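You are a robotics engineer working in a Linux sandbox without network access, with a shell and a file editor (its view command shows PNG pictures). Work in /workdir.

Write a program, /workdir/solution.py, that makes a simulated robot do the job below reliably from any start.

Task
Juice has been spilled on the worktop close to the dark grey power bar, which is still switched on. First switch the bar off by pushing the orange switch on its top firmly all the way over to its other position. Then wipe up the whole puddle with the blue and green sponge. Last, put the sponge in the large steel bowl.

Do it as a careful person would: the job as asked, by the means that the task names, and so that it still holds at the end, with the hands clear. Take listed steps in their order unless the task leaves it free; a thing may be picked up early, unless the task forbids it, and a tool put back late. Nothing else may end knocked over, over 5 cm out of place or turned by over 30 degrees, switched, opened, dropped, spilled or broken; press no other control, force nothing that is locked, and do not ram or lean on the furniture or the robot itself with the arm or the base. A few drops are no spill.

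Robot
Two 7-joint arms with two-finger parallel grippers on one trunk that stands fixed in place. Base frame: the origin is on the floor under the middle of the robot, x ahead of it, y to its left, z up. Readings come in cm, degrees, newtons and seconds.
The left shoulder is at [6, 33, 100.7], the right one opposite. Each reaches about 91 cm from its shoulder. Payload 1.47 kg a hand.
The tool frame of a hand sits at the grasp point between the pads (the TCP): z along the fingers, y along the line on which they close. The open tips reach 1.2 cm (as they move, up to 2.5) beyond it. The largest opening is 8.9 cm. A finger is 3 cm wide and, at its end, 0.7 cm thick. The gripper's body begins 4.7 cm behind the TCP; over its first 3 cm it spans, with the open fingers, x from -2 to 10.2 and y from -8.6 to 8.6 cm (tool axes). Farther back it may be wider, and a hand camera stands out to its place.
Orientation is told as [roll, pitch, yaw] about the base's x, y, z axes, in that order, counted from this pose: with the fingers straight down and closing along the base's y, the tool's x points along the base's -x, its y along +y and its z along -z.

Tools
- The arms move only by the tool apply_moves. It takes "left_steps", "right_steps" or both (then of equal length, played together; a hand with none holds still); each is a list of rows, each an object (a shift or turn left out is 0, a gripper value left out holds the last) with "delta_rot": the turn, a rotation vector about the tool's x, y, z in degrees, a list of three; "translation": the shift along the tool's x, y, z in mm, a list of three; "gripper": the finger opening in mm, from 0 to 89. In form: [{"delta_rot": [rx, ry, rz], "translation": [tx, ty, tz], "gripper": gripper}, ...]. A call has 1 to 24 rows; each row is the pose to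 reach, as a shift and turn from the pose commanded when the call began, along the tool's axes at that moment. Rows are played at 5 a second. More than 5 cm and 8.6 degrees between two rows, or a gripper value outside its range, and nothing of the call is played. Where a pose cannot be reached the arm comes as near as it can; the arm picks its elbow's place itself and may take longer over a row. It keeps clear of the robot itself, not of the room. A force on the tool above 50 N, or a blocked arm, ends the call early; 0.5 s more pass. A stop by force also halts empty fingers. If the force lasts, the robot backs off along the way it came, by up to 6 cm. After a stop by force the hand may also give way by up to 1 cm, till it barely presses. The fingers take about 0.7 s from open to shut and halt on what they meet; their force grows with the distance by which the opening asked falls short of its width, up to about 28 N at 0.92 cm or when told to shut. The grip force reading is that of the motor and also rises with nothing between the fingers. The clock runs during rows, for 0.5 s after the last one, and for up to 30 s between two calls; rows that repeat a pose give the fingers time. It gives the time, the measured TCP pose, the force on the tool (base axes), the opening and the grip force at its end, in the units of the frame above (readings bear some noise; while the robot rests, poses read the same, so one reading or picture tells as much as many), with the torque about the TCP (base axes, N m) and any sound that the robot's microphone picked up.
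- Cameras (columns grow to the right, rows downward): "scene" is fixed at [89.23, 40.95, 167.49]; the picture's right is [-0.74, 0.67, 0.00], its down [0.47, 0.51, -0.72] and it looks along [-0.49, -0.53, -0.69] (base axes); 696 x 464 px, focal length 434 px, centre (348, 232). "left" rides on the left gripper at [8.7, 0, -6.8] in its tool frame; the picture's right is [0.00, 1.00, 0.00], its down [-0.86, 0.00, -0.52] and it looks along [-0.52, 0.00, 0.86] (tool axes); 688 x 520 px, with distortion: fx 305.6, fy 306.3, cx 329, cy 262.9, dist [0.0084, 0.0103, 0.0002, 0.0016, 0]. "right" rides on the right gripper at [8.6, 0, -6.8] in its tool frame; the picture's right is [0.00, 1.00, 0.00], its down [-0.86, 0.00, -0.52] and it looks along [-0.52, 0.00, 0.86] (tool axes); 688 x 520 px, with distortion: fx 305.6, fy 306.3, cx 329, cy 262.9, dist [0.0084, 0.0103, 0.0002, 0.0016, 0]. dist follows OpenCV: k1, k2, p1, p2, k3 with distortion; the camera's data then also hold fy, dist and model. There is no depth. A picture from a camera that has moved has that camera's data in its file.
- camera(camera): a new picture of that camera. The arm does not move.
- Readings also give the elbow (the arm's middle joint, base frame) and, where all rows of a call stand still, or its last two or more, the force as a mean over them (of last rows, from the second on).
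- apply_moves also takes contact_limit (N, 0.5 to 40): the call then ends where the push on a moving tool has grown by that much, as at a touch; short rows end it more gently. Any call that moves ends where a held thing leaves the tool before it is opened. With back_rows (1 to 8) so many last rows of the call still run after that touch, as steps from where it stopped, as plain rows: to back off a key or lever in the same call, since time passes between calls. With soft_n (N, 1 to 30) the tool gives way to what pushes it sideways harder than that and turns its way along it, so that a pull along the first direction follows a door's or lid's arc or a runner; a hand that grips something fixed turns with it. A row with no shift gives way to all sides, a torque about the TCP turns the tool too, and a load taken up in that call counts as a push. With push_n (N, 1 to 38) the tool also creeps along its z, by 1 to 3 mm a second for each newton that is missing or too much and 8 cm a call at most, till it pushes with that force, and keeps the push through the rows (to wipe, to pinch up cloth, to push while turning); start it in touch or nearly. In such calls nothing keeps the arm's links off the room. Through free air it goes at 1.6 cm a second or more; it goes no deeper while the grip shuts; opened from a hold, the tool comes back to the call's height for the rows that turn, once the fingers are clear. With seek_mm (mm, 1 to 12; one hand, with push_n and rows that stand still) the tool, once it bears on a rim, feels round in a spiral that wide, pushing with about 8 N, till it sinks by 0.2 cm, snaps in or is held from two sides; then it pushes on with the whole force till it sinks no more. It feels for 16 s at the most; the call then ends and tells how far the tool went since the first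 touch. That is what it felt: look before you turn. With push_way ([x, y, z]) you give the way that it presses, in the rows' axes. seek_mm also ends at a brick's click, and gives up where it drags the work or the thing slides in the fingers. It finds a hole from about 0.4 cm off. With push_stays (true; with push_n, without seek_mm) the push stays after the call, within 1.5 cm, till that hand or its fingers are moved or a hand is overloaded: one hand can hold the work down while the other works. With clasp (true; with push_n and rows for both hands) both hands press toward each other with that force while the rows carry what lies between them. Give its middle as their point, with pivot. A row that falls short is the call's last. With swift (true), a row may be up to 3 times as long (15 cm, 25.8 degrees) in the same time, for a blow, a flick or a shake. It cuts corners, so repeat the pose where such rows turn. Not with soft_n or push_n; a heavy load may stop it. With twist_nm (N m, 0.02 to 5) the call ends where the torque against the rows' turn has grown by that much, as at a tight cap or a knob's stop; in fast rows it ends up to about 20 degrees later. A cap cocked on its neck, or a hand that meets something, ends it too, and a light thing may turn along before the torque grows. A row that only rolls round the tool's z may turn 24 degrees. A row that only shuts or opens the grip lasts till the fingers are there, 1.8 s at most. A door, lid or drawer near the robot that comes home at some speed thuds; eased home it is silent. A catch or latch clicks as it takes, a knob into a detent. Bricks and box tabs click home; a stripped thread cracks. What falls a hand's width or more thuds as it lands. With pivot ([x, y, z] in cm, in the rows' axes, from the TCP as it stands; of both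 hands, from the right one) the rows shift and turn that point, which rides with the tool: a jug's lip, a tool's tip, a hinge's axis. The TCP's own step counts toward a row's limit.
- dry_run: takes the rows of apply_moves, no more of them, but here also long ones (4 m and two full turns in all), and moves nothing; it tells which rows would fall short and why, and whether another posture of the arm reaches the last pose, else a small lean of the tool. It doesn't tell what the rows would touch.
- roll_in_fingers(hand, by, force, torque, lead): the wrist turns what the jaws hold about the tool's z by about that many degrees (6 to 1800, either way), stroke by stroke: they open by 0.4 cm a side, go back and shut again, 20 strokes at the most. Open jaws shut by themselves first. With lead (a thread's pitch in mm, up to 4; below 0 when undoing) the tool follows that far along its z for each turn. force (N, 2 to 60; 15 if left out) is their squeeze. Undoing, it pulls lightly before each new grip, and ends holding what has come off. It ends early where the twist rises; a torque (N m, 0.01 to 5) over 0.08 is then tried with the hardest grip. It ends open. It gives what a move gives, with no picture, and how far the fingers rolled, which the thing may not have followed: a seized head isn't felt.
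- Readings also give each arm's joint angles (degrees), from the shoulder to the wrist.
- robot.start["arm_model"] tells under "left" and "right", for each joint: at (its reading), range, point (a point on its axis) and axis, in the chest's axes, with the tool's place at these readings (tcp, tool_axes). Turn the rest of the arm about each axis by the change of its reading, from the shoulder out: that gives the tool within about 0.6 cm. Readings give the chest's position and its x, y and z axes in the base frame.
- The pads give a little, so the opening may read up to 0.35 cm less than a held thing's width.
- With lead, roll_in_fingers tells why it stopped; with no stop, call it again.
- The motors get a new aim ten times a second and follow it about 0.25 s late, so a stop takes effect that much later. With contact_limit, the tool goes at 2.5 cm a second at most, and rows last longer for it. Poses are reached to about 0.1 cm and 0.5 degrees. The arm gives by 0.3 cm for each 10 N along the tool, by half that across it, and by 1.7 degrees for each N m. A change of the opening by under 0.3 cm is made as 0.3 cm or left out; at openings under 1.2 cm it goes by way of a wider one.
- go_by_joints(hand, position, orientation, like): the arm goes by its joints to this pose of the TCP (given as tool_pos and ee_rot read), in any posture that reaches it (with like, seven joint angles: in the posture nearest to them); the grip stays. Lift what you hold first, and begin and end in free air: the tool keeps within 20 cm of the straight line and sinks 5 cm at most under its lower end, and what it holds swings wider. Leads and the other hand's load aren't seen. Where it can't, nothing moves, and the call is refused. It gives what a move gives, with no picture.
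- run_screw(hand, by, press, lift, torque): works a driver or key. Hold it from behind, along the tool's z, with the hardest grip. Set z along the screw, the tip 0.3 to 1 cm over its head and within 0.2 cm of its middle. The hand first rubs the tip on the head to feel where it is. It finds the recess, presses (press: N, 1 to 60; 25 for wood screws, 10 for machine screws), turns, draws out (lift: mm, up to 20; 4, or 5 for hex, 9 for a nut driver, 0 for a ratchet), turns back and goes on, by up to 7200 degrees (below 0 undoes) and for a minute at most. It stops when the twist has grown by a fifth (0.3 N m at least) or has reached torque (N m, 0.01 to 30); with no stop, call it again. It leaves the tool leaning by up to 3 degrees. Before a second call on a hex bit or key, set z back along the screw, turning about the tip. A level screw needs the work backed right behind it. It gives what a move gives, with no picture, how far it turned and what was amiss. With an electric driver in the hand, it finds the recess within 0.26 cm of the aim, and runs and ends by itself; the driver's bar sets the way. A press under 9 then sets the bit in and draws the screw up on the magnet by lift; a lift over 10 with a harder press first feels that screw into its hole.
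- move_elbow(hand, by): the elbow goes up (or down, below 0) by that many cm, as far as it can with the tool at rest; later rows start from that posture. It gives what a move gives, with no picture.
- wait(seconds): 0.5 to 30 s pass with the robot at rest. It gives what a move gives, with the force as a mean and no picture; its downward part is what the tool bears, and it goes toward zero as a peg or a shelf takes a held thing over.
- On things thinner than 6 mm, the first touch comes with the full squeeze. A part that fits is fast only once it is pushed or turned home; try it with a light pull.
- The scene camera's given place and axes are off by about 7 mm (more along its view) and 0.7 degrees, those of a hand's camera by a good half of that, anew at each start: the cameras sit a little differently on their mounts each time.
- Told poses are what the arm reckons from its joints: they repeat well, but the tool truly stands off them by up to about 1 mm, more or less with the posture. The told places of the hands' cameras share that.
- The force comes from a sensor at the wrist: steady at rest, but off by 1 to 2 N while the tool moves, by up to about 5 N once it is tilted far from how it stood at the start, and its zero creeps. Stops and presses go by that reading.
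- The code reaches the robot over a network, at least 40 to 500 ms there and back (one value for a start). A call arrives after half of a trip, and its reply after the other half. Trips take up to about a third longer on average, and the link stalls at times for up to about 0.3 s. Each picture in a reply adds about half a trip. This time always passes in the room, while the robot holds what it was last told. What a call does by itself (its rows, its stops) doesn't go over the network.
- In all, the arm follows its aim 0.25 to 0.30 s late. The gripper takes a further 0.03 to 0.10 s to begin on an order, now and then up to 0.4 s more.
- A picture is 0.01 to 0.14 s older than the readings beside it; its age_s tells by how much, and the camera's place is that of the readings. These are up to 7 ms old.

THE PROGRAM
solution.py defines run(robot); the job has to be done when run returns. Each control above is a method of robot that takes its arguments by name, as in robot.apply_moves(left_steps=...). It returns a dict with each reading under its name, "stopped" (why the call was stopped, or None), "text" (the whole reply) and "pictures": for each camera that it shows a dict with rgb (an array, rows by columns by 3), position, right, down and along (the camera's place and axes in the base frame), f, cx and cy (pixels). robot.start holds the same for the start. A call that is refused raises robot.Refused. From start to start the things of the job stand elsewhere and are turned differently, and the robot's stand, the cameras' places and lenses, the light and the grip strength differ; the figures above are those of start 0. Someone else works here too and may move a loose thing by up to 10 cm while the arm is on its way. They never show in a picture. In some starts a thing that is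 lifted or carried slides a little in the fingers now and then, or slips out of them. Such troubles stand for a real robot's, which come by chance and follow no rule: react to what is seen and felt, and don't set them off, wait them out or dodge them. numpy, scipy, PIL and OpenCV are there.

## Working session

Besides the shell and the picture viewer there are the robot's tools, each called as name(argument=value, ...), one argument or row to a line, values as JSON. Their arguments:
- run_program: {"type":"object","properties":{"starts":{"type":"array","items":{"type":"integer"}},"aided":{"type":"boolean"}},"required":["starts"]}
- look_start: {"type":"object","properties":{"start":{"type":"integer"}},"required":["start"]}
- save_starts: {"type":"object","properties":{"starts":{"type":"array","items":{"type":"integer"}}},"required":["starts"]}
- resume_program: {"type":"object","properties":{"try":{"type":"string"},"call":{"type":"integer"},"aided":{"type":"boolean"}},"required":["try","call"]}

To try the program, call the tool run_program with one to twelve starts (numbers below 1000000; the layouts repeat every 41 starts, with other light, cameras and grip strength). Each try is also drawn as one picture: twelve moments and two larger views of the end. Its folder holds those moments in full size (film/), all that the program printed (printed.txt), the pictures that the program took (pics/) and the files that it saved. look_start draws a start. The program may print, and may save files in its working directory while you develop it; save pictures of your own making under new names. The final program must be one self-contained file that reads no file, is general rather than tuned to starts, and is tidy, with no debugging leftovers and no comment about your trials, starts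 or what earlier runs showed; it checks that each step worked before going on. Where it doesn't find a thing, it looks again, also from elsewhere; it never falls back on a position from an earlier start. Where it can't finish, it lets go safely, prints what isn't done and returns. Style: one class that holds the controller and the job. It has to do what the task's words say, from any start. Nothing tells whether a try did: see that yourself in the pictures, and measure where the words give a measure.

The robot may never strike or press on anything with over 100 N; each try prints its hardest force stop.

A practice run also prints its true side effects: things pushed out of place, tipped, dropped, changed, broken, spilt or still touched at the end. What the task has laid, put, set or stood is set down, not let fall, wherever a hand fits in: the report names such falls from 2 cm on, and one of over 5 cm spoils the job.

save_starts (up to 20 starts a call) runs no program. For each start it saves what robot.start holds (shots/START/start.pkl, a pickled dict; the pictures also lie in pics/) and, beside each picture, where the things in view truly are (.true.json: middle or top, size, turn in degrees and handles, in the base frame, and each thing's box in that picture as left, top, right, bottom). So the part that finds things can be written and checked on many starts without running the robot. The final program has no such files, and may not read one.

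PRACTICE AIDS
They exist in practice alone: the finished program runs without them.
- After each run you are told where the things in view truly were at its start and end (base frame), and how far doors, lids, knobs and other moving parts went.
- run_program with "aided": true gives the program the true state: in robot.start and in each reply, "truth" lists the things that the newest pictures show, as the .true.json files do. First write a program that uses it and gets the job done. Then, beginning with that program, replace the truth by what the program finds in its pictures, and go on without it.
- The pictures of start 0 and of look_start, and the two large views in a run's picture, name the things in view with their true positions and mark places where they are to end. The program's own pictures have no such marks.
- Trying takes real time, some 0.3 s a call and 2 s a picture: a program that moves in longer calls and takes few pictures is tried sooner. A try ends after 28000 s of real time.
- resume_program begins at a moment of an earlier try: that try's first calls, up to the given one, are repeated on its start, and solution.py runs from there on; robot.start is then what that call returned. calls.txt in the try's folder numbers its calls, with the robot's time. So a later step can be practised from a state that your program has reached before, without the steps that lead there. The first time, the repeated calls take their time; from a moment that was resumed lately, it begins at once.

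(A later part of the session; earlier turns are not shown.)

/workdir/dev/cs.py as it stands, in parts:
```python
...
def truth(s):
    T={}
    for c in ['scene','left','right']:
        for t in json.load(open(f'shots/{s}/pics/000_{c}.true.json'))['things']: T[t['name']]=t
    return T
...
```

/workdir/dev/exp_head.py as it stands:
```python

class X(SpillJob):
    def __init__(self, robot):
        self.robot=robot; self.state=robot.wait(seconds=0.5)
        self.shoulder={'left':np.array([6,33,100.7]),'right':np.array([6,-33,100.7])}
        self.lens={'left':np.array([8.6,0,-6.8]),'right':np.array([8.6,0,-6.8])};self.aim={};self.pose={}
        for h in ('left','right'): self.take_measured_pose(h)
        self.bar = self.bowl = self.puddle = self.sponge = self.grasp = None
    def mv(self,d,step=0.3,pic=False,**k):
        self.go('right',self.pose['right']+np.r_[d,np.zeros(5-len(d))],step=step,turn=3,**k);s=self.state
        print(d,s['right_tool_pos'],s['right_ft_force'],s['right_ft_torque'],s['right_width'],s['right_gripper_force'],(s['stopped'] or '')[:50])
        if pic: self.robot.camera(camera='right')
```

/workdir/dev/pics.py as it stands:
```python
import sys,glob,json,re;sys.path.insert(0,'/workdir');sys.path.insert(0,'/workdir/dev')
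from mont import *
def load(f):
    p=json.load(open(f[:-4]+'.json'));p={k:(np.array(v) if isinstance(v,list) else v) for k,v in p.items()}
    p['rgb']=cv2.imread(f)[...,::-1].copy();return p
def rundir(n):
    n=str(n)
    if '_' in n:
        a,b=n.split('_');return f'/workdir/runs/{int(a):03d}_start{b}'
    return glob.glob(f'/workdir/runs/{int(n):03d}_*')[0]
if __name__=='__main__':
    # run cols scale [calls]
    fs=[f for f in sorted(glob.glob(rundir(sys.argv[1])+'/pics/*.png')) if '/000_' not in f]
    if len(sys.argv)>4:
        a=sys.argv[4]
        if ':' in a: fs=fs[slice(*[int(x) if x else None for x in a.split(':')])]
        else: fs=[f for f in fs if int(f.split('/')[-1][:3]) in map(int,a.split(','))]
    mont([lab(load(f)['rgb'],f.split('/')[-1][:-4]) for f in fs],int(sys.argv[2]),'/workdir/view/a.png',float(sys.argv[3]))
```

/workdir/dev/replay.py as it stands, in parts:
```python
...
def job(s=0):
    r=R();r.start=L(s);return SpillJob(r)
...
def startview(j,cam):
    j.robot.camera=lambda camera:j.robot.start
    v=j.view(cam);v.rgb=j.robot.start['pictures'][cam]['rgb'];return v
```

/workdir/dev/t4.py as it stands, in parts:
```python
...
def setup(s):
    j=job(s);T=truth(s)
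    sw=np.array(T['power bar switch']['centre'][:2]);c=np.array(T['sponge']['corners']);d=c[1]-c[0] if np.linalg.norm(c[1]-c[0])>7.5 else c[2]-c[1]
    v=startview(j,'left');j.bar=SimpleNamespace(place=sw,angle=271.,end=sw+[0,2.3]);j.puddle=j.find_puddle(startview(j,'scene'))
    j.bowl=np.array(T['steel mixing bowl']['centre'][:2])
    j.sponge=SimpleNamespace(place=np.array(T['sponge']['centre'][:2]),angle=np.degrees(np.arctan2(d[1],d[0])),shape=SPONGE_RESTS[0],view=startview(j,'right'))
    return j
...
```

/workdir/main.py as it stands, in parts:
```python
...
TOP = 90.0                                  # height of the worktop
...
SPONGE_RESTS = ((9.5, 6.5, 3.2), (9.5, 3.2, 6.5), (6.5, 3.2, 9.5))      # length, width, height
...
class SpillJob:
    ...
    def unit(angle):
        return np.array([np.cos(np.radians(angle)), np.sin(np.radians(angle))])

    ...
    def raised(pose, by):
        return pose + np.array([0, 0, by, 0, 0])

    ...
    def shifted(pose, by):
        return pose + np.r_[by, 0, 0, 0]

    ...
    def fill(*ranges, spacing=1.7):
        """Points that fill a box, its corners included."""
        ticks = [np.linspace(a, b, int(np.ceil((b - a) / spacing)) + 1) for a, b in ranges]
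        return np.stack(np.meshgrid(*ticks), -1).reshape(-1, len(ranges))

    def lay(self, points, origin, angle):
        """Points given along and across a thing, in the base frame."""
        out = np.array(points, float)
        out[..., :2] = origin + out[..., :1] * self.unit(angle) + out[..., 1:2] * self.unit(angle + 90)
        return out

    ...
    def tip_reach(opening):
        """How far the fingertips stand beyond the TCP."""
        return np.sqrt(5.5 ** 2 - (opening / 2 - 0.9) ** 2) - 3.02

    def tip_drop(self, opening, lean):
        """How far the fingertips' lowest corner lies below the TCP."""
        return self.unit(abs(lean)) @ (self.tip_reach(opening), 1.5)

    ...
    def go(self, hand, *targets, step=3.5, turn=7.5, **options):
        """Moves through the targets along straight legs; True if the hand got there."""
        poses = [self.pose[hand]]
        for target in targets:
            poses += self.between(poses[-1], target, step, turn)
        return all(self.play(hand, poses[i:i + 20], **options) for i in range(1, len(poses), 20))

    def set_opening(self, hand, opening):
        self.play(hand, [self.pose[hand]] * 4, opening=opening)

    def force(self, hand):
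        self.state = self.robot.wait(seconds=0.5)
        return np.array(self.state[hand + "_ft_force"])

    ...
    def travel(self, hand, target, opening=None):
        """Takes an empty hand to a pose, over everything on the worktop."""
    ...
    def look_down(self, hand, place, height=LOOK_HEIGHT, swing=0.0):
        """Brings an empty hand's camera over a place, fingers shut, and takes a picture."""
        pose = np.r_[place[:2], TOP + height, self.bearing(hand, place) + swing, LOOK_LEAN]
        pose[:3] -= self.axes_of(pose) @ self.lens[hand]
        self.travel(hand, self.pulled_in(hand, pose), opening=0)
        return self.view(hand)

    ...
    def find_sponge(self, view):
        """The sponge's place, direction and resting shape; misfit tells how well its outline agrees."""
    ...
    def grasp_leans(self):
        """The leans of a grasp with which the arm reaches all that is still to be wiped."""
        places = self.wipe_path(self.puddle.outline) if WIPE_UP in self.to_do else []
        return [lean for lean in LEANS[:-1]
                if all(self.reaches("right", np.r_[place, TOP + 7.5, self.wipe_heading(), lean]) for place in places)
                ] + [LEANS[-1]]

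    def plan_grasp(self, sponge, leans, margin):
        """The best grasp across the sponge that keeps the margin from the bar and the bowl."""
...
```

```bash
cd /workdir && cat dev/replay.py; cat dev/t1.py; ls runs/016_start51; ls runs/016_start51/pics | head -30; cat runs/016_start51/calls.txt | head -20
```

```text
import sys,glob,json,re,os,pickle;sys.path.insert(0,'/workdir');sys.path.insert(0,'/workdir/dev')
from pics import *
from cs import truth,S
os.chdir("/workdir")
import main
from main import *
class R: pass
def job(s=0):
    r=R();r.start=L(s);return SpillJob(r)
_J=job();_rel={}
for h in ('left','right'):
    p=_J.robot.start['pictures'][h];pl,ax=_J.measured(h)
    _rel[h]=np.array([p['right'],p['down'],p['along']])@ax
def getview(j,f,width=0.0):
    p=load(f);cam=f[:-4].split('_')[-1];j.state=dict(j.state)
    if cam!='scene':
        ax=np.array([p['right'],p['down'],p['along']]).T@_rel[cam]
        j.state[cam+'_tool_pos']=p['position']-ax@j.lens[cam]
        j.state[cam+'_ee_rot']=Rotation.from_matrix(ax@FINGERS_DOWN).as_euler('xyz',degrees=True)
        j.state[cam+'_width']=8.88 if '/000_' in f else width
    j.robot.camera=lambda camera:{'pictures':{cam:p}}
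    v=j.view(cam);v.rgb=p['rgb'];return v
def layout(f): return int(re.search(r'start(\d+)',f).group(1))%41
def runpics(cam,first=7): return [f for f in sorted(glob.glob(f'/workdir/runs/*/pics/*_{cam}.png')) if int(f.split('/runs/')[1][:3])>=first and '/000_' not in f]
def short(f): return f.split('/runs/')[1].replace('_start','_').replace('/pics','')[:-4]

def startview(j,cam):
    j.robot.camera=lambda camera:j.robot.start
    v=j.view(cam);v.rgb=j.robot.start['pictures'][cam]['rgb'];return v
from replay import *
os.chdir('/workdir')
n=np.linalg.norm
for s in S:
    j=job(s);T=truth(s)
    sw=np.array(T['power bar switch']['centre'][:2]);sp=np.array(T['sponge']['centre'][:2]);bo=np.array(T['steel mixing bowl']['centre'][:2])
    line=f'{s:2d} '
    for c in ['scene','left','right']:
        v=startview(j,c);b=j.find_bar(v)
        j.bar=SimpleNamespace(place=sw)
        p=j.find_puddle(v);q=j.find_sponge(v);o=j.find_bowl(v)
        line+='| '+(f'b{n(b.place-sw):.1f} {b.angle:.0f} {b.score:.2f}' if b else 'b-'.ljust(13))+' '+(f'p{n(p.place-sw-[-16,-3.5]):.1f}' if p else 'p-  ')+' '+(f's{n(q.place-sp):.1f}/{q.misfit:.1f}' if q else 's-      ')+' '+(f'o{n(o.place-bo):.1f}/{o.score:.2f}' if o else 'o-       ')
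    print(line)
j=job();out=[]
for f in runpics('left'):
    v=getview(j,f);sw=np.array(truth(layout(f))['power bar switch']['centre'][:2])
    if np.linalg.norm(v.place[:2]-sw)>6: continue
    b=j.find_bar(v);out.append('%s %.2f %.1f %.2f'%(short(f)[:-5],b.score,b.angle,n(b.place-b.end)))
print(' | '.join(out))
calls.txt
film
film.png
pics
printed.txt
solution.py
trace.txt
000_left.json
000_left.png
000_right.json
000_right.png
000_scene.json
000_scene.png
001_scene.json
001_scene.png
005_left.json
005_left.png
030_left.json
030_left.png
031_scene.json
031_scene.png
033_left.json
033_left.png
035_left.json
035_left.png
038_scene.json
038_scene.png
042_right.json
042_right.png
043_scene.json
043_scene.png
045_right.json
045_right.png
047_scene.json
047_scene.png
048_right.json
048_right.png
1 0.2 s camera
2 5.3 s apply_moves
3 6.8 s apply_moves
4 7.1 s camera
5 10.0 s apply_moves
6 11.3 s wait
7 13.8 s apply_moves
8 15.1 s wait
9 16.4 s apply_moves
10 18.5 s apply_moves
11 20.3 s apply_moves
12 21.6 s wait
13 25.4 s apply_moves
14 26.7 s wait
15 28.4 s apply_moves
16 29.7 s wait
17 30.9 s apply_moves
18 32.3 s wait
19 35.3 s apply_moves
20 36.8 s apply_moves
```

```bash
cd /workdir && ls runs; for d in runs/00[1-8]_*; do echo $d; ls $d; done | head -80
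```

```text
003_start3
004_start3
005_start0
006_start3
007_start0
008_start0
009_start16
009_start17
009_start21
009_start24
009_start3
009_start9
010_start24
010_start25
010_start27
010_start3
010_start9
011_start24
012_start24
013_start24
014_start24
015_start24
015_start42
015_start43
015_start45
015_start46
015_start47
015_start48
015_start49
016_start51
016_start52
016_start53
016_start54
016_start55
016_start56
016_start57
016_start58
016_start59
016_start60
016_start62
016_start63
runs/003_start3
calls.txt
film
film.png
p01_left.pkl
pics
printed.txt
solution.py
runs/004_start3
calls.txt
film
film.png
p01_left.pkl
p02_left.pkl
p03_left.pkl
p04_left.pkl
p05_left.pkl
p06_left.pkl
p07_left.pkl
p08_left.pkl
p09_scene.pkl
p10_left.pkl
p11_left.pkl
p12_left.pkl
pics
printed.txt
solution.py
runs/005_start0
calls.txt
film
film.png
p01_left.pkl
p02_right.pkl
p03_right.pkl
p04_right.pkl
p05_scene.pkl
p06_right.pkl
p07_right.pkl
p08_left.pkl
p09_scene.pkl
p10_right.pkl
p11_right.pkl
p12_left.pkl
p13_scene.pkl
pics
printed.txt
solution.py
runs/006_start3
calls.txt
film
film.png
p01_left.pkl
p02_left.pkl
p03_left.pkl
p04_left.pkl
p05_left.pkl
p06_left.pkl
p07_right.pkl
p08_right.pkl
p09_right.pkl
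p10_right.pkl
p11_right.pkl
p12_right.pkl
p13_right.pkl
pics
printed.txt
solution.py
runs/007_start0
calls.txt
film
film.png
pics
printed.txt
solution.py
trace.txt
runs/008_start0
calls.txt
film
film.png
pics
```

```bash
cd /workdir && cat runs/006_start3/printed.txt | cut -c1-200 | head -60; tail -40 runs/006_start3/solution.py
```

```text
  err [-0.03  0.03  0.04] > left 9 {} t 2.4 [32.97, 20.03, 114.04] [-0.2, -59.1, 0.4] F [0.1, 0.4, 0.1] T [-0.04, 0.02, -0.05] w 8.88 0.0 J [39.1, -73.9, 6.9, 160.9, -39.6, 52.1, -122.6] 
  err [-1.46 -0.62  0.37] > right 9 {} t 5.0 [53.54, -5.62, 120.37] [0.0, 0.1, 0.0] F [0.2, 0.1, -0.5] T [-0.03, 0.03, -0.01] w 8.88 0.0 J [32.2, 39.3, -11.1, 18.2, 8.4, 122.7, -151.9] 
    ['right hand out of reach, approached as far as the arm can: row 9 (row 9: the arm is stretched; short by 1.6 cm and 0.0 degrees)']
  err [-1.5  -0.58  0.5 ] > right 7 {} t 7.2 [54.5, 5.42, 102.5] [0.0, 0.0, 0.0] F [0.1, 0.2, 0.4] T [-0.03, 0.01, 0.0] w 8.88 0.1 J [43.3, 30.7, -7.6, 65.8, 3.9, 83.7, -143.7] 
  err [-1.5  -0.54  0.46] > right 13 {} t 10.6 [54.5, 5.46, 102.46] [0.0, 0.1, -90.0] F [0.2, 0.1, -0.1] T [-0.01, 0.04, 0.0] w 8.88 0.1 J [50.2, 31.5, -18.4, 65.9, 9.6, 83.9, -56.6] 
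  err [-1.45 -0.56  0.38] > right 13 {} t 14.0 [54.55, 5.44, 102.38] [-0.1, 0.1, 179.8] F [-0.4, 0.4, 0.0] T [-0.07, -0.05, 0.01] w 8.88 0.1 J [60.3, 34.2, -35.0, 65.8, 19.0, 85.2, 28.9] 
  err [-1.45 -0.59  0.44] > right 3 {} t 15.8 [54.55, 5.41, 102.44] [-0.1, 0.1, 179.9] F [-0.1, 0.5, 0.1] T [-0.08, -0.01, 0.0] w 4.48 0.0 J [60.2, 34.2, -34.9, 65.7, 18.9, 85.3, 28.7] 
  err [-1.46 -0.59  0.44] > right 3 {} t 17.6 [54.54, 5.41, 102.44] [-0.1, 0.1, 179.9] F [0.1, 0.3, -0.2] T [-0.06, 0.03, 0.0] w 0.0 21.2 J [60.2, 34.2, -34.9, 65.7, 18.9, 85.3, 28.7] 
  err [-1.48 -0.51  0.46] > right 13 {} t 20.9 [54.52, 5.49, 102.46] [0.0, 0.1, -89.8] F [0.2, 0.5, 0.1] T [-0.09, 0.04, -0.01] w 0.0 21.2 J [51.5, 31.7, -20.4, 66.0, 10.7, 84.0, -57.3] 
  err [-1.49 -0.6   0.42] > right 13 {} t 24.3 [54.51, -0.6, 104.42] [-0.1, 0.0, 180.0] F [0.0, 0.2, -0.1] T [-0.02, 0.0, -0.01] w 4.48 0.1 J [60.0, 25.4, -36.2, 75.5, 14.9, 83.7, 24.9] 
  err [-0.09  0.    0.01] > left 9 {} t 26.8 [34.91, 25.0, 120.01] [-0.1, 0.0, 0.2] F [0.2, 0.4, -0.4] T [-0.07, 0.03, 0.0] w 8.88 0.1 J [47.2, -30.5, -19.2, 103.9, -9.9, 104.9, -151.9] 
  err [-0.02  0.11  0.01] > left 4 {} t 28.4 [44.98, 34.11, 118.01] [0.0, 0.0, 0.2] F [0.0, 0.2, 0.0] T [-0.05, -0.01, 0.0] w 8.88 0.1 J [45.8, -17.4, -37.1, 95.1, -10.5, 98.8, -171.3] 
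  err [-1.48 -0.61  0.44] > right 3 {} t 29.8 [52.22, -0.51, 97.44] [-0.2, 0.2, -176.1] F [-0.1, 0.3, -0.1] T [-0.06, 0.0, 0.0] w 4.48 0.1 J [63.8, 21.1, -34.5, 92.5, 12.6, 70.1, 23.0] 
  err [-1.46 -0.56  3.43] > right 20 {'contact_limit': 2} t 32.4 [52.24, -0.46, 95.43] [-0.2, 0.2, -176.2] F [0.0, 0.2, 1.6] T [-0.02, 0.03, 0.0] w 4.48 0.0 J [65.6, 22.3, -36.4, 94.7, 14.2, 67.4, 21.
    ["stopped in row 10 (right hand): the force on the tool changed by as much as was asked; the commanded pose now lies on the row's line, as far along as the tool got"]
  err [-0.17  0.02  0.12] > right 1 {} t 33.3 [53.53, 0.12, 95.35] [0.0, -0.5, -175.6] F [-4.8, -0.8, 3.8] T [-0.05, 0.12, -0.02] w 4.52 0.1 J [63.1, 26.0, -35.5, 89.7, 16.0, 69.9, 20.3] 
  err [-0.18  0.05  0.23] > right 1 {} t 34.1 [53.52, 0.15, 95.26] [-0.1, -0.5, -175.6] F [-4.5, -0.8, 4.7] T [-0.08, 0.12, -0.04] w 4.52 0.2 J [63.1, 26.0, -35.5, 89.8, 16.0, 69.6, 20.3] 
  err [-0.15  0.05  0.32] > right 1 {} t 34.9 [53.55, 0.15, 95.15] [-0.1, -0.4, -175.6] F [-5.0, -0.9, 6.3] T [-0.09, 0.07, -0.04] w 4.52 0.4 J [63.1, 26.0, -35.4, 90.0, 16.1, 69.4, 20.3] 
  err [0.07 0.21 0.31] > right 4 {} t 36.5 [52.77, -1.19, 95.14] [-0.4, 0.0, -175.5] F [0.2, 3.1, 4.7] T [0.0, 0.0, 0.01] w 4.56 1.5 J [64.2, 22.5, -36.0, 94.8, 14.5, 67.1, 20.1] 
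  err [0.1  0.15 0.35] > right 4 {} t 38.0 [51.8, -2.75, 95.18] [-0.3, 0.1, -175.5] F [1.1, 2.2, 4.5] T [0.05, -0.02, 0.01] w 4.52 0.7 J [65.3, 18.9, -36.7, 99.5, 12.6, 65.5, 20.4] 
  err [0.18 0.16 0.36] > right 4 {} t 39.4 [50.88, -4.24, 95.19] [-0.3, 0.1, -175.6] F [1.5, 2.2, 4.7] T [0.04, -0.01, 0.01] w 4.52 0.8 J [66.1, 15.4, -37.3, 103.8, 10.6, 64.0, 20.8] 
  err [0.16 0.2  0.35] > right 4 {} t 40.8 [49.86, -5.7, 95.18] [-0.4, 0.1, -175.6] F [1.5, 1.7, 4.0] T [0.07, -0.04, 0.0] w 4.52 1.2 J [66.9, 11.7, -37.8, 107.9, 8.4, 62.8, 21.4] 
  err [0.11 0.03 0.37] > right 9 {} t 43.4 [49.81, -5.87, 95.2] [-0.1, 0.0, -150.0] F [0.2, 1.0, 4.7] T [-0.07, 0.03, -0.07] w 4.52 0.6 J [63.6, 11.2, -34.3, 107.9, 7.2, 62.9, -3.4] 
  err [0.05 0.   0.1 ] > right 10 {} t 46.3 [49.75, -5.9, 104.1] [-0.1, -0.2, -149.9] F [0.0, 0.4, 0.1] T [-0.07, 0.0, -0.01] w 4.48 0.1 J [62.6, 8.3, -33.5, 96.2, 4.8, 77.1, -1.7] 
{'name': 'sponge', 'centre': [50.8, -4.8, 91.6], 'corners': [[46.1, -2.3, 92.9], [50.3, -10.2, 91.7], [55.6, -7.4, 90.3], [51.4, 0.5, 90.3]], 'top_z': 93.2}
  err [0.13 0.   0.01] > right 22 {} t 53.2 [55.73, -30.4, 116.01] [0.1, 0.1, 0.2] F [-0.1, 0.2, -0.1] T [-0.04, -0.02, 0.0] w 4.48 0.0 J [-56.4, 38.2, 98.5, 72.9, -40.1, 108.6, -150.9] 
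  err [ 0.14 -0.04  0.02] > right 14 {} t 56.8 [47.74, -30.44, 116.02] [-0.3, 19.9, -90.0] F [0.2, 0.4, -0.6] T [-0.05, 0.03, 0.01] w 4.48 0.1 J [-100.3, 32.4, 117.7, 97.0, -9.5, 92.4, -71.3] 
  err [0.21 0.   0.05] > right 13 {} t 60.2 [47.81, -30.4, 116.05] [0.0, 19.7, -180.0] F [0.0, 0.3, 0.0] T [-0.02, 0.0, 0.0] w 4.48 0.0 J [-139.2, 29.4, 154.0, 115.6, -18.6, 72.5, 18.4] 
        for t in s.st.get('truth',[]):
            if t['name']==name: return t

    def yawto(s,h,p,yaw,tilt,via,**k):
        for y in via: s.move(h,s.pose(h)[0],ori(y,0))
        s.move(h,p,ori(yaw,tilt),**k)
    def path(s,h,ps,R,step=1.5,**k):
        pts=[];a=s.pose(h)[0]
        for p in ps:
            p=np.array(p,float);n=int(max(1,np.ceil(np.linalg.norm(p-a)/step)))
            pts+=[(a+(p-a)*i/n,R) for i in range(1,n+1)];a=p
        for i in range(0,len(pts),24): s.call(h,s.rows(h,pts[i:i+24]),**k)
def run(robot):
    b=B(robot)
    sw=np.array(b.truth('power bar switch')['centre'])
    t=b.truth('sponge');sp=np.array(t['centre']);bo=np.array(b.truth('steel mixing bowl')['centre'])
    b.move('left',[33,20,114],ori(0,-59))
    b.move('right',[55,-5,120],ori(0))
    b.move('right',[56,6,102],ori(0));b.pic('left')
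    b.move('right',[56,6,102],ori(-90));b.pic('left')
    b.move('right',[56,6,102],ori(-180));b.pic('left')
    b.grip('right',45);b.pic('left')
    b.grip('right',0);b.pic('left')
    b.move('right',[56,6,102],ori(-90));b.pic('left')
    b.move('right',[56,0,104],ori(-180),grip=45)
    b.move('left',[35,25,120],ori(0,0))
    b.move('left',[45,34,118],ori(0,0))
    # drag
    b.move('right',[sp[0],sp[1],97],ori(-176))
    b.move('right',[sp[0],sp[1],92],ori(-176),step=0.25,contact_limit=2)
    z=b.meas('right')[0][2]
    for d in (0.2,0.4,0.6): b.move('right',[sp[0],sp[1],z-d],ori(-176))
    b.pic('right')
    for k in range(1,5): b.move('right',[sp[0]-1*k,sp[1]-1.5*k,z-0.6],ori(-176),step=0.6)
    b.pic('right')
    b.move('right',[sp[0]-4,sp[1]-6,z-0.6],ori(-150),turn=3);b.pic('right')
    b.move('right',[sp[0]-4,sp[1]-6,104],ori(-150),step=1);b.pic('right');print(b.truth('sponge'))
    b.move('right',[bo[0]+8,bo[1],116],ori(0));b.pic('right')
    b.move('right',[bo[0],bo[1],116],ori(-90,20));b.pic('right')
    b.move('right',[bo[0],bo[1],116],ori(-180,20));b.pic('right')
```

View /workdir/runs/006_start3/film.png

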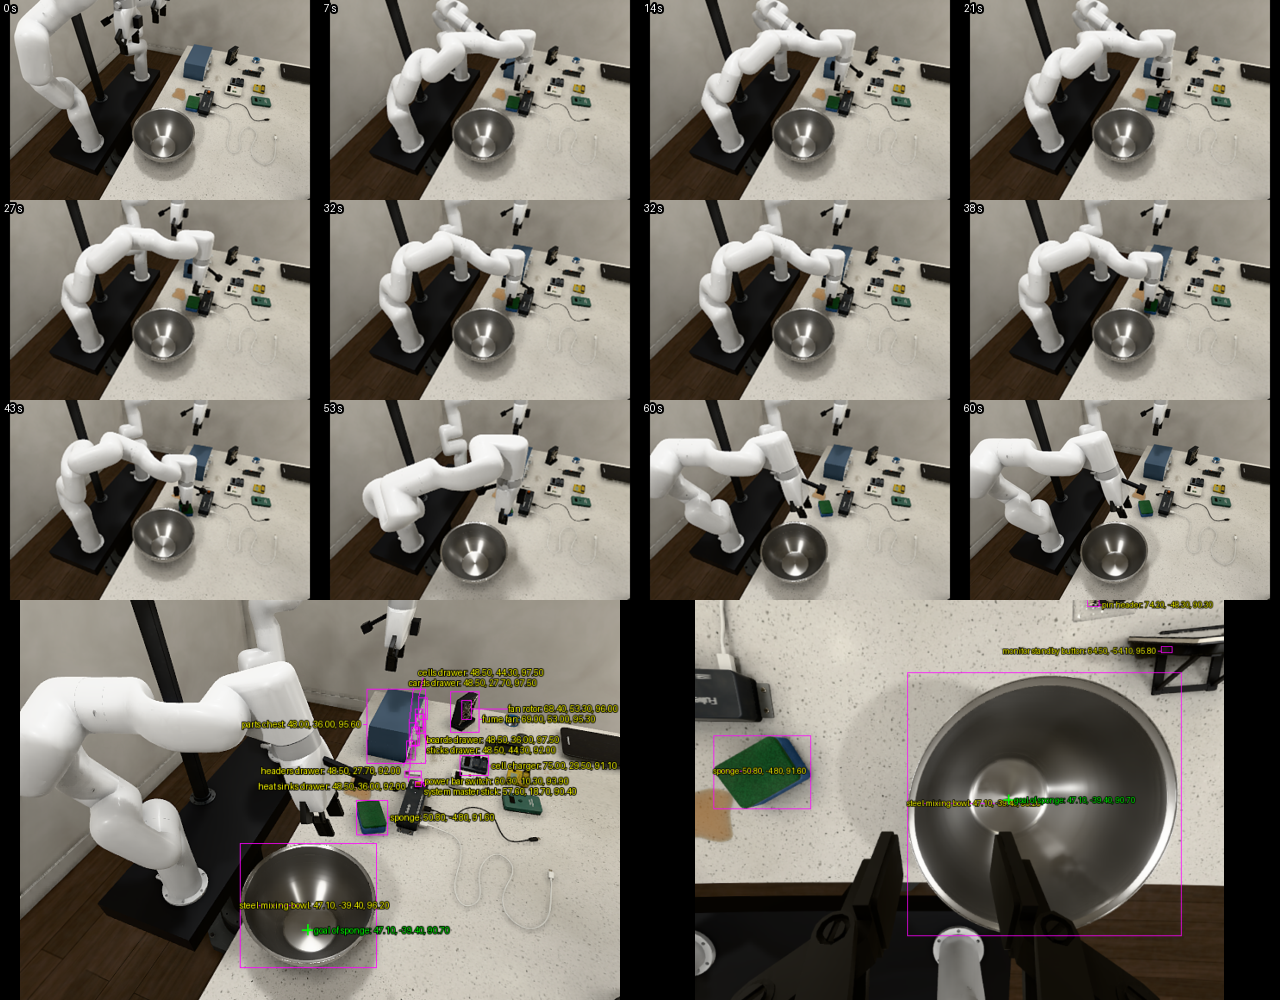

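```bash
cd /workdir && cat dev/t4.py | head -40; cat > dev/t5.py <<'EOF'
from replay import *
for s in S:
    T=truth(s);sw=np.array(T['power bar switch']['centre'][:2]);sp=T['sponge'];c=np.array(sp['centre'])
    j=job(s);v=startview(j,'scene');q=j.find_sponge(v)
    ang=sp.get('yaw',sp.get('turn',None))
    a=q.angle if q else np.nan
    body=j.lay(j.fill((-4.75,4.75),(-3.25,3.25),spacing=0.25),c[:2]-sw,a)
    # housing: x in +-2.8, y from 2.3 down to -15
    d=np.maximum(np.abs(body[:,0])-2.8,np.maximum(body[:,1]-2.3,-15-body[:,1]))
    bo=np.array(T['steel mixing bowl']['centre'][:2])
    print(s,'rel',np.round(c[:2]-sw,1),'z',c[2],'ang %.0f'%(a%180),'gap %.1f'%d.min(),'bowl rel',np.round(bo-sw,1),'sp-bowl %.1f'%np.linalg.norm(bo-c[:2]))
print(sp)
EOF
python dev/t5.py
```

```text
from replay import *
import time
os.chdir('/workdir')
def setup(s):
    j=job(s);T=truth(s)
    sw=np.array(T['power bar switch']['centre'][:2]);c=np.array(T['sponge']['corners']);d=c[1]-c[0] if np.linalg.norm(c[1]-c[0])>7.5 else c[2]-c[1]
    v=startview(j,'left');j.bar=SimpleNamespace(place=sw,angle=271.,end=sw+[0,2.3]);j.puddle=j.find_puddle(startview(j,'scene'))
    j.bowl=np.array(T['steel mixing bowl']['centre'][:2])
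    j.sponge=SimpleNamespace(place=np.array(T['sponge']['centre'][:2]),angle=np.degrees(np.arctan2(d[1],d[0])),shape=SPONGE_RESTS[0],view=startview(j,'right'))
    return j
def report(j,tag):
    t=time.time();leans=j.grasp_leans();p=j.plan_grasp(j.sponge,leans,1.0);path=None
    if p is None: path=j.plan_slide(leans,1.8)
    print(tag,'leans',leans[0],'body %.1f'%j.clearance(j.sponge_body(j.sponge)),('grasp %s room %.1f'%(np.round(p.pose,0),p.room)) if p else ('slide %s -> %s n%d'%(np.round(path[0],0),np.round(path[-1],0),len(path)) if path is not None else 'NONE %d'%len(list(j.pressing_poses()))),'%.1fs'%(time.time()-t))
if __name__=='__main__':
    for s in S: report(setup(s),s)
0 rel [ -4.1 -31.3] z 91.6 ang 94 gap 11.3 bowl rel [-16.2 -56. ] sp-bowl 27.5
1 rel [ -1.1 -23.1] z 91.6 ang 119 gap 2.4 bowl rel [-14.3 -45.5] sp-bowl 26.0
2 rel [-11.9 -31.8] z 91.6 ang 53 gap 11.1 bowl rel [-16.8 -61.6] sp-bowl 30.2
3 rel [ -6.6 -10.2] z 91.6 ang 95 gap 0.1 bowl rel [-12.7 -40.7] sp-bowl 31.1
4 rel [-11.  -14.8] z 91.6 ang 102 gap 4.0 bowl rel [-11.7 -43. ] sp-bowl 28.2
5 rel [ -8.4 -18.5] z 91.6 ang 23 gap 1.4 bowl rel [-13.2 -45.7] sp-bowl 27.6
6 rel [-17.7 -19.6] z 91.6 ang 86 gap 11.4 bowl rel [-16.6 -51.3] sp-bowl 31.7
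7 rel [-21.6 -19.9] z 91.6 ang 94 gap 15.2 bowl rel [ -7.3 -39.3] sp-bowl 24.1
8 rel [-14.8 -17.5] z 91.6 ang 121 gap 6.7 bowl rel [ -7.3 -39.3] sp-bowl 23.1
9 rel [  0.4 -21.1] z 91.6 ang 178 gap 2.7 bowl rel [ -7.3 -39.3] sp-bowl 19.8
10 rel [-16.4 -23.2] z 91.6 ang 7 gap 8.8 bowl rel [-10.6 -45.9] sp-bowl 23.4
11 rel [-10.6 -13.2] z 91.6 ang 5 gap 2.8 bowl rel [-14.8 -43.6] sp-bowl 30.7
12 rel [-18.3 -15.4] z 91.6 ang 149 gap 9.8 bowl rel [-11.2 -46.8] sp-bowl 32.2
13 rel [ -6.9 -14.7] z 91.6 ang 109 gap 0.5 bowl rel [-10.8 -41.8] sp-bowl 27.4
14 rel [-10.  -17.2] z 91.6 ang 49 gap 1.6 bowl rel [ -9.2 -40.3] sp-bowl 23.1
15 rel [-23.3 -23.7] z 91.6 ang 162 gap 15.0 bowl rel [-15.5 -56.5] sp-bowl 33.7
16 rel [ -3.1 -20.4] z 91.7 ang 99 gap 0.2 bowl rel [ -5.8 -43.9] sp-bowl 23.7
17 rel [-18.8 -15.7] z 91.6 ang 145 gap 10.2 bowl rel [ -7.3 -41.3] sp-bowl 28.1
18 rel [-22.2 -16.9] z 91.6 ang 13 gap 14.0 bowl rel [-12.7 -44.6] sp-bowl 29.3
19 rel [-23.1 -17. ] z 91.6 ang 75 gap 15.9 bowl rel [-13.1 -44.9] sp-bowl 29.6
21 rel [ -0.9 -24. ] z 91.6 ang 177 gap 5.5 bowl rel [-15.9 -56.1] sp-bowl 35.4
22 rel [ -9.5 -15.9] z 91.6 ang 107 gap 2.8 bowl rel [-10.4 -40.2] sp-bowl 24.3
23 rel [-14.7 -18.6] z 91.6 ang 57 gap 6.6 bowl rel [-13.6 -44.6] sp-bowl 26.0
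24 rel [ -6.9 -12.8] z 91.6 ang 7 gap -0.8 bowl rel [-10.7 -46.5] sp-bowl 33.9
25 rel [ -8.2 -17.4] z 91.6 ang 113 gap 2.0 bowl rel [-11.4 -38. ] sp-bowl 20.8
26 rel [-14.4 -17.1] z 91.6 ang 107 gap 7.1 bowl rel [-12.4 -40.7] sp-bowl 23.7
27 rel [ -6.2 -15.3] z 91.6 ang 102 gap 0.1 bowl rel [-11.4 -39.8] sp-bowl 25.0
28 rel [-20.1 -14.9] z 91.6 ang 95 gap 13.6 bowl rel [-14.  -49.1] sp-bowl 34.7
29 rel [-21.3 -23.4] z 91.6 ang 97 gap 14.7 bowl rel [-16.4 -45.1] sp-bowl 22.2
30 rel [-14.4 -15.5] z 91.6 ang 18 gap 6.1 bowl rel [-12.5 -42.4] sp-bowl 27.0
{'name': 'sponge', 'centre': [55.9, 4.8, 91.6], 'corners': [[50.7, 6.2, 90.3], [52.6, 0.5, 90.3], [61.1, 3.4, 91.7], [59.2, 9.1, 90.3]], 'top_z': 93.2, 'box': [406, 251, 466, 321]}
```

```bash
cd /workdir && cat > dev/t6.py <<'EOF'
from t4 import *
rng=np.random.default_rng(0)
res=[]
for s in (3,13,24,27):
    j=setup(s);sw=j.bar.place;leans=j.grasp_leans();n=0
    while n<30:
        c=np.array([rng.uniform(-24,1),rng.uniform(-32,-8)]);a=rng.uniform(0,180)
        if np.linalg.norm(c)<12 or np.linalg.norm(c-[-16,-3.5])<11: continue
        body=j.lay(j.fill((-4.75,4.75),(-3.25,3.25),spacing=0.25),c,a)
        d=np.maximum(np.abs(body[:,0])-2.8,np.maximum(body[:,1]-2.3,-15-body[:,1])).min()
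        if not -1.5<d<-0.5: continue
        n+=1
        def ok(off,m):
            sp=SimpleNamespace(place=sw+c+off*j.unit(a),angle=a,shape=SPONGE_RESTS[0]);return j.plan_grasp(sp,leans,m) is not None
        r=[ok(0,1.0),ok(0,0.2),any(ok(o,0.3) for o in (-2,2)),any(ok(o,0.3) for o in (-3.5,3.5)),any(ok(o,0.3) for o in (-4.5,4.5))]
        res.append(r)
        if not any(r): print(s,np.round(c,1),round(a),round(d,1))
res=np.array(res);print(np.maximum.accumulate(res,1).mean(0))
EOF
python dev/t6.py
```

```text
3 [ -6.7 -10.3] 107 -0.6
3 [ -4.5 -14.4] 119 -1.5
13 [ -3.2 -16.8] 138 -1.1
13 [ -5.  -11.7] 91 -1.0
24 [ -6.5 -10.9] 107 -0.7
24 [ -6.3 -12.8] 131 -1.4
24 [ -0.3 -18.2] 154 -1.1
24 [ -0.1 -19.9] 129 -0.9
24 [ -6.5 -10.4] 112 -1.1
24 [ -2.2 -18.7] 131 -0.9
24 [ -2.7 -16.6] 143 -1.5
27 [ -6.4 -11.3] 120 -1.4
27 [ -5.1 -15.3] 122 -0.8
27 [ -3.5 -17.4] 113 -1.3
27 [ -5.6 -12.1] 100 -0.8
27 [ -6.6 -10.1] 75 -0.6
27 [ -7.1 -11.1] 114 -0.6
[0.45833333 0.55833333 0.68333333 0.79166667 0.85833333]
```

```bash
cd /workdir && sed -n 28,42p runs/015_start24/calls.txt; cp main.py dev/main_v2.py; cat main.py dev/exp_head.py > solution.py; cat >> solution.py <<'EOF'

def run(robot):
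    j=X(robot);print(j.pose)
    j.set_opening('right',0)
    lean=12.;head=35.
    spot=np.array([64.8,8.8]);back=j.tip_reach(0)*j.unit(lean)[1]*j.unit(head)
    pose=np.r_[spot-back,TOP+0.8+j.tip_drop(0,lean),head,lean]
    j.travel('right',j.raised(pose,5),opening=0)
    print(j.go('right',pose,step=0.5,contact_limit=5.0))
    robot.camera(camera='right')
    way=np.array([0,-1.]);drawn=0
    for k in range(22):
        f=j.force('right');push=-f[:2]@way
        print(round(drawn,1),j.state['right_tool_pos'],f,j.state['right_ft_torque'],j.state['right_width'])
        drawn+=np.clip(0.1*(44-push),0,1.0)
        if drawn>10: break
        if not j.go('right',j.shifted(pose,drawn*way),step=0.3): print('stopped',j.state['stopped']);break
        if k%4==3: robot.camera(camera='right')
    j.go('right',j.shifted(j.pose['right'],-2*way),step=0.5)
    j.look_down('right',np.array([63,0.]))
EOF
```

```text
28 40.4 s camera
29 43.2 s apply_moves
30 43.3 s camera
31 48.1 s apply_moves
32 49.9 s apply_moves
33 50.0 s camera
34 50.2 s camera
35 53.0 s apply_moves
36 53.2 s camera
37 54.8 s apply_moves
38 54.9 s camera
39 55.2 s camera
40 57.6 s apply_moves
41 57.7 s camera
42 60.5 s apply_moves
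```

resume_program(
  try="015_start24",
  call=36,
)

```text
start 24: the program ran to its end; ended at 95 s after 33 calls; force stops 0; side effects: sponge was laid on the spill, not wiped over it; picture: runs/017_start24/film.png
truly, at the start (base frame, cm): power bar switch middle [70.3, 15.3, 93.9], slid to 1.0 (shut 0.0, open 1.0); sponge middle [63.4, 2.5, 91.6]; steel mixing bowl middle [59.6, -31.2, 96.2], turned -84.0 degrees; cards drawer middle [58.5, 32.7, 97.5], slid to 0.0 (shut 0.0, open 10.0); memory card middle [61.7, 31.1, 96.1], turned 85.0 degrees; parts chest middle [58.0, 41.0, 95.6], turned 90.0 degrees
truly, at the end (base frame, cm): power bar switch middle [70.3, 14.3, 93.9], slid to -0.0 (shut 0.0, open 1.0); sponge middle [63.5, 1.2, 91.6]; steel mixing bowl middle [59.6, -31.2, 96.2], turned -84.0 degrees; white wide plug middle [74.3, 3.0, 91.2], turned 90.0 degrees; parts chest middle [58.0, 41.0, 95.6], turned 90.0 degrees; cards drawer middle [58.5, 32.7, 97.5], slid to 0.0 (shut 0.0, open 10.0); black wide plug middle [74.3, 9.0, 91.2], turned 90.0 degrees; memory card middle [61.7, 31.1, 96.1], turned 85.0 degrees; system master stick middle [67.6, 23.7, 90.4], turned 102.0 degrees; black charging lead middle [88.9, 10.7, 90.3]; white charging lead middle [92.6, -8.3, 90.2]; card writer middle [83.5, 25.0, 91.0], turned 90.0 degrees
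truly, parts that move: power bar switch slides from 0 (shut) to 10 (open) mm: 10 at the start, -0 to 10 on the way, -0 at the end; cards drawer slides from 0 (shut) to 100 (open) mm: 0 at the start, 0 to 0 on the way, 0 at the end
{'left': array([ 43.91,  39.11, 116.38,   9.  ,  10.  ]), 'right': array([ 57.54,  -1.05, 108.59,  31.9 ,  20.2 ])}
True
0 [64.36, 8.45, 93.45] [ 0.2 -0.1 -0.1] [0.03, 0.01, 0.0] 0.0
1.0 [64.31, 7.51, 93.42] [ 0.1  0.1 -0.1] [-0.01, 0.0, -0.01] 0.0
2.0 [64.33, 6.49, 93.48] [-0.4  2.1  0. ] [0.0, 0.02, 0.0] 0.0
3.0 [64.27, 5.68, 93.51] [-1.   4.   0.2] [0.03, 0.02, -0.02] 0.0
4.0 [64.18, 4.82, 93.52] [-1.3  5.6  0.6] [0.04, 0.04, 0.0] 0.0
5.0 [64.16, 4.0, 93.6] [-1.7  7.2  0.3] [0.08, 0.03, 0.02] 0.0
6.0 [64.05, 3.2, 93.56] [-1.3  9.5  0.3] [0.09, 0.06, 0.06] 0.0
7.0 [63.97, 2.36, 93.57] [-2.5 10.9  0.3] [0.12, 0.04, 0.1] 0.0
8.0 [63.85, 1.61, 93.57] [-2.3 13.3 -0.1] [0.17, 0.01, 0.15] 0.0
9.0 [63.83, 0.35, 93.57] [-6.   9.5  1.2] [0.06, 0.06, 0.13] 0.0
10.0 [63.8, -0.72, 93.5] [-6.2  9.   0.6] [0.08, 0.11, 0.17] 0.0
```

```bash
cd /workdir && python dev/pics.py 17_24 4 0.6 -4:
```

```text
(no output)
```

View /workdir/view/a.png

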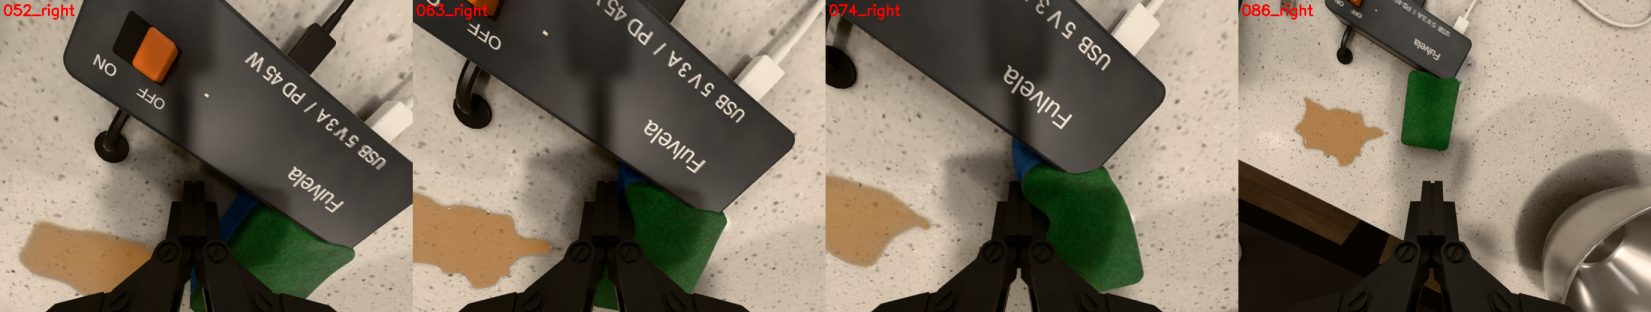

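```bash
cd /workdir && cat main.py dev/exp_head.py > solution.py; cat >> solution.py <<'EOF'

def run(robot):
    j=X(robot)
    j.set_opening('right',2.0)
    lean=10.;head=7.
    spot=np.array([64.5,2.8]);back=j.tip_reach(2)*j.unit(lean)[1]*j.unit(head)
    pose=np.r_[spot-back,TOP+3.2+j.tip_drop(2,lean),head,lean]
    j.travel('right',j.raised(pose,2),opening=2.0)
    for d in (0,0.5,1,1.5,2,2.5,3.0,3.5):
        j.go('right',j.raised(pose,-d),step=0.3);f=j.force('right');print(d,round(pose[2]-j.state['right_tool_pos'][2],2),f)
        if f[2]>22: break
    pose=j.raised(pose,-d)
    robot.camera(camera='right')
    way=np.array([-1.,0]);drawn=0
    for k in range(22):
        f=j.force('right');push=-f[:2]@way
        print(round(drawn,1),j.state['right_tool_pos'],f,j.state['right_width'])
        drawn+=np.clip(0.1*(44-np.linalg.norm(f)),0,1.0)
        if drawn>9: break
        if not j.go('right',j.shifted(pose,drawn*way),step=0.3): print('stopped',j.state['stopped']);break
        if k%4==3: robot.camera(camera='right')
    j.look_down('right',np.array([63,0.]))
EOF
```

```text
(no output)
```

resume_program(
  try="015_start24",
  call=36,
)

```text
start 24: the program ran to its end; ended at 108 s after 45 calls; force stops 0; side effects: sponge was laid on the spill, not wiped over it; picture: runs/018_start24/film.png
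truly, at the start (base frame, cm): power bar switch middle [70.3, 15.3, 93.9], slid to 1.0 (shut 0.0, open 1.0); sponge middle [63.4, 2.5, 91.6]; steel mixing bowl middle [59.6, -31.2, 96.2], turned -84.0 degrees; cards drawer middle [58.5, 32.7, 97.5], slid to 0.0 (shut 0.0, open 10.0); memory card middle [61.7, 31.1, 96.1], turned 85.0 degrees; parts chest middle [58.0, 41.0, 95.6], turned 90.0 degrees
truly, at the end (base frame, cm): power bar switch middle [70.3, 14.3, 93.9], slid to -0.0 (shut 0.0, open 1.0); sponge middle [63.2, 2.7, 91.6]; steel mixing bowl middle [59.6, -31.2, 96.2], turned -84.0 degrees; white wide plug middle [74.3, 3.0, 91.2], turned 90.0 degrees; parts chest middle [58.0, 41.0, 95.6], turned 90.0 degrees; cards drawer middle [58.5, 32.7, 97.5], slid to 0.0 (shut 0.0, open 10.0); black wide plug middle [74.3, 9.0, 91.2], turned 90.0 degrees; memory card middle [61.7, 31.1, 96.1], turned 85.0 degrees; system master stick middle [67.6, 23.7, 90.4], turned 102.0 degrees; black charging lead middle [88.9, 10.7, 90.3]; white charging lead middle [92.6, -8.3, 90.2]
truly, parts that move: power bar switch slides from 0 (shut) to 10 (open) mm: 10 at the start, -0 to 10 on the way, -0 at the end; cards drawer slides from 0 (shut) to 100 (open) mm: 0 at the start, 0 to 0 on the way, 0 at the end
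0 0.0 [0.3 0.  1. ]
0.5 0.27 [-0.1  0.   3.1]
1 0.53 [-0.4 -0.1  6.2]
1.5 0.72 [-0.6 -0.5  8.6]
2 0.99 [-1.1 -0.6 10.9]
2.5 1.25 [-1.4 -0.2 13.6]
3.0 1.52 [-1.7 -0.2 16.3]
3.5 1.68 [-1.9 -0.2 18.7]
0 [64.19, 2.91, 94.22] [-1.8 -0.1 18.8] 2.12
1.0 [63.5, 2.85, 94.22] [ 4.5  0.4 18.1] 2.08
2.0 [62.88, 2.67, 94.29] [11.4  1.4 17.4] 2.04
3.0 [62.27, 2.49, 94.36] [18.1  2.2 16. ] 2.0
4.0 [61.48, 2.48, 94.39] [22.4  2.5 16.2] 2.0
5.0 [60.11, 2.66, 94.25] [15.2  1.8 16.8] 2.08
6.0 [59.14, 2.63, 94.14] [15.   1.7 15.8] 2.08
7.0 [57.93, 2.59, 93.88] [11.7  0.8 14.2] 2.08
8.0 [56.95, 2.59, 93.73] [12.5  0.9 12.5] 2.08
9.0 [55.67, 2.61, 93.34] [9.  0.5 9. ] 2.04
```

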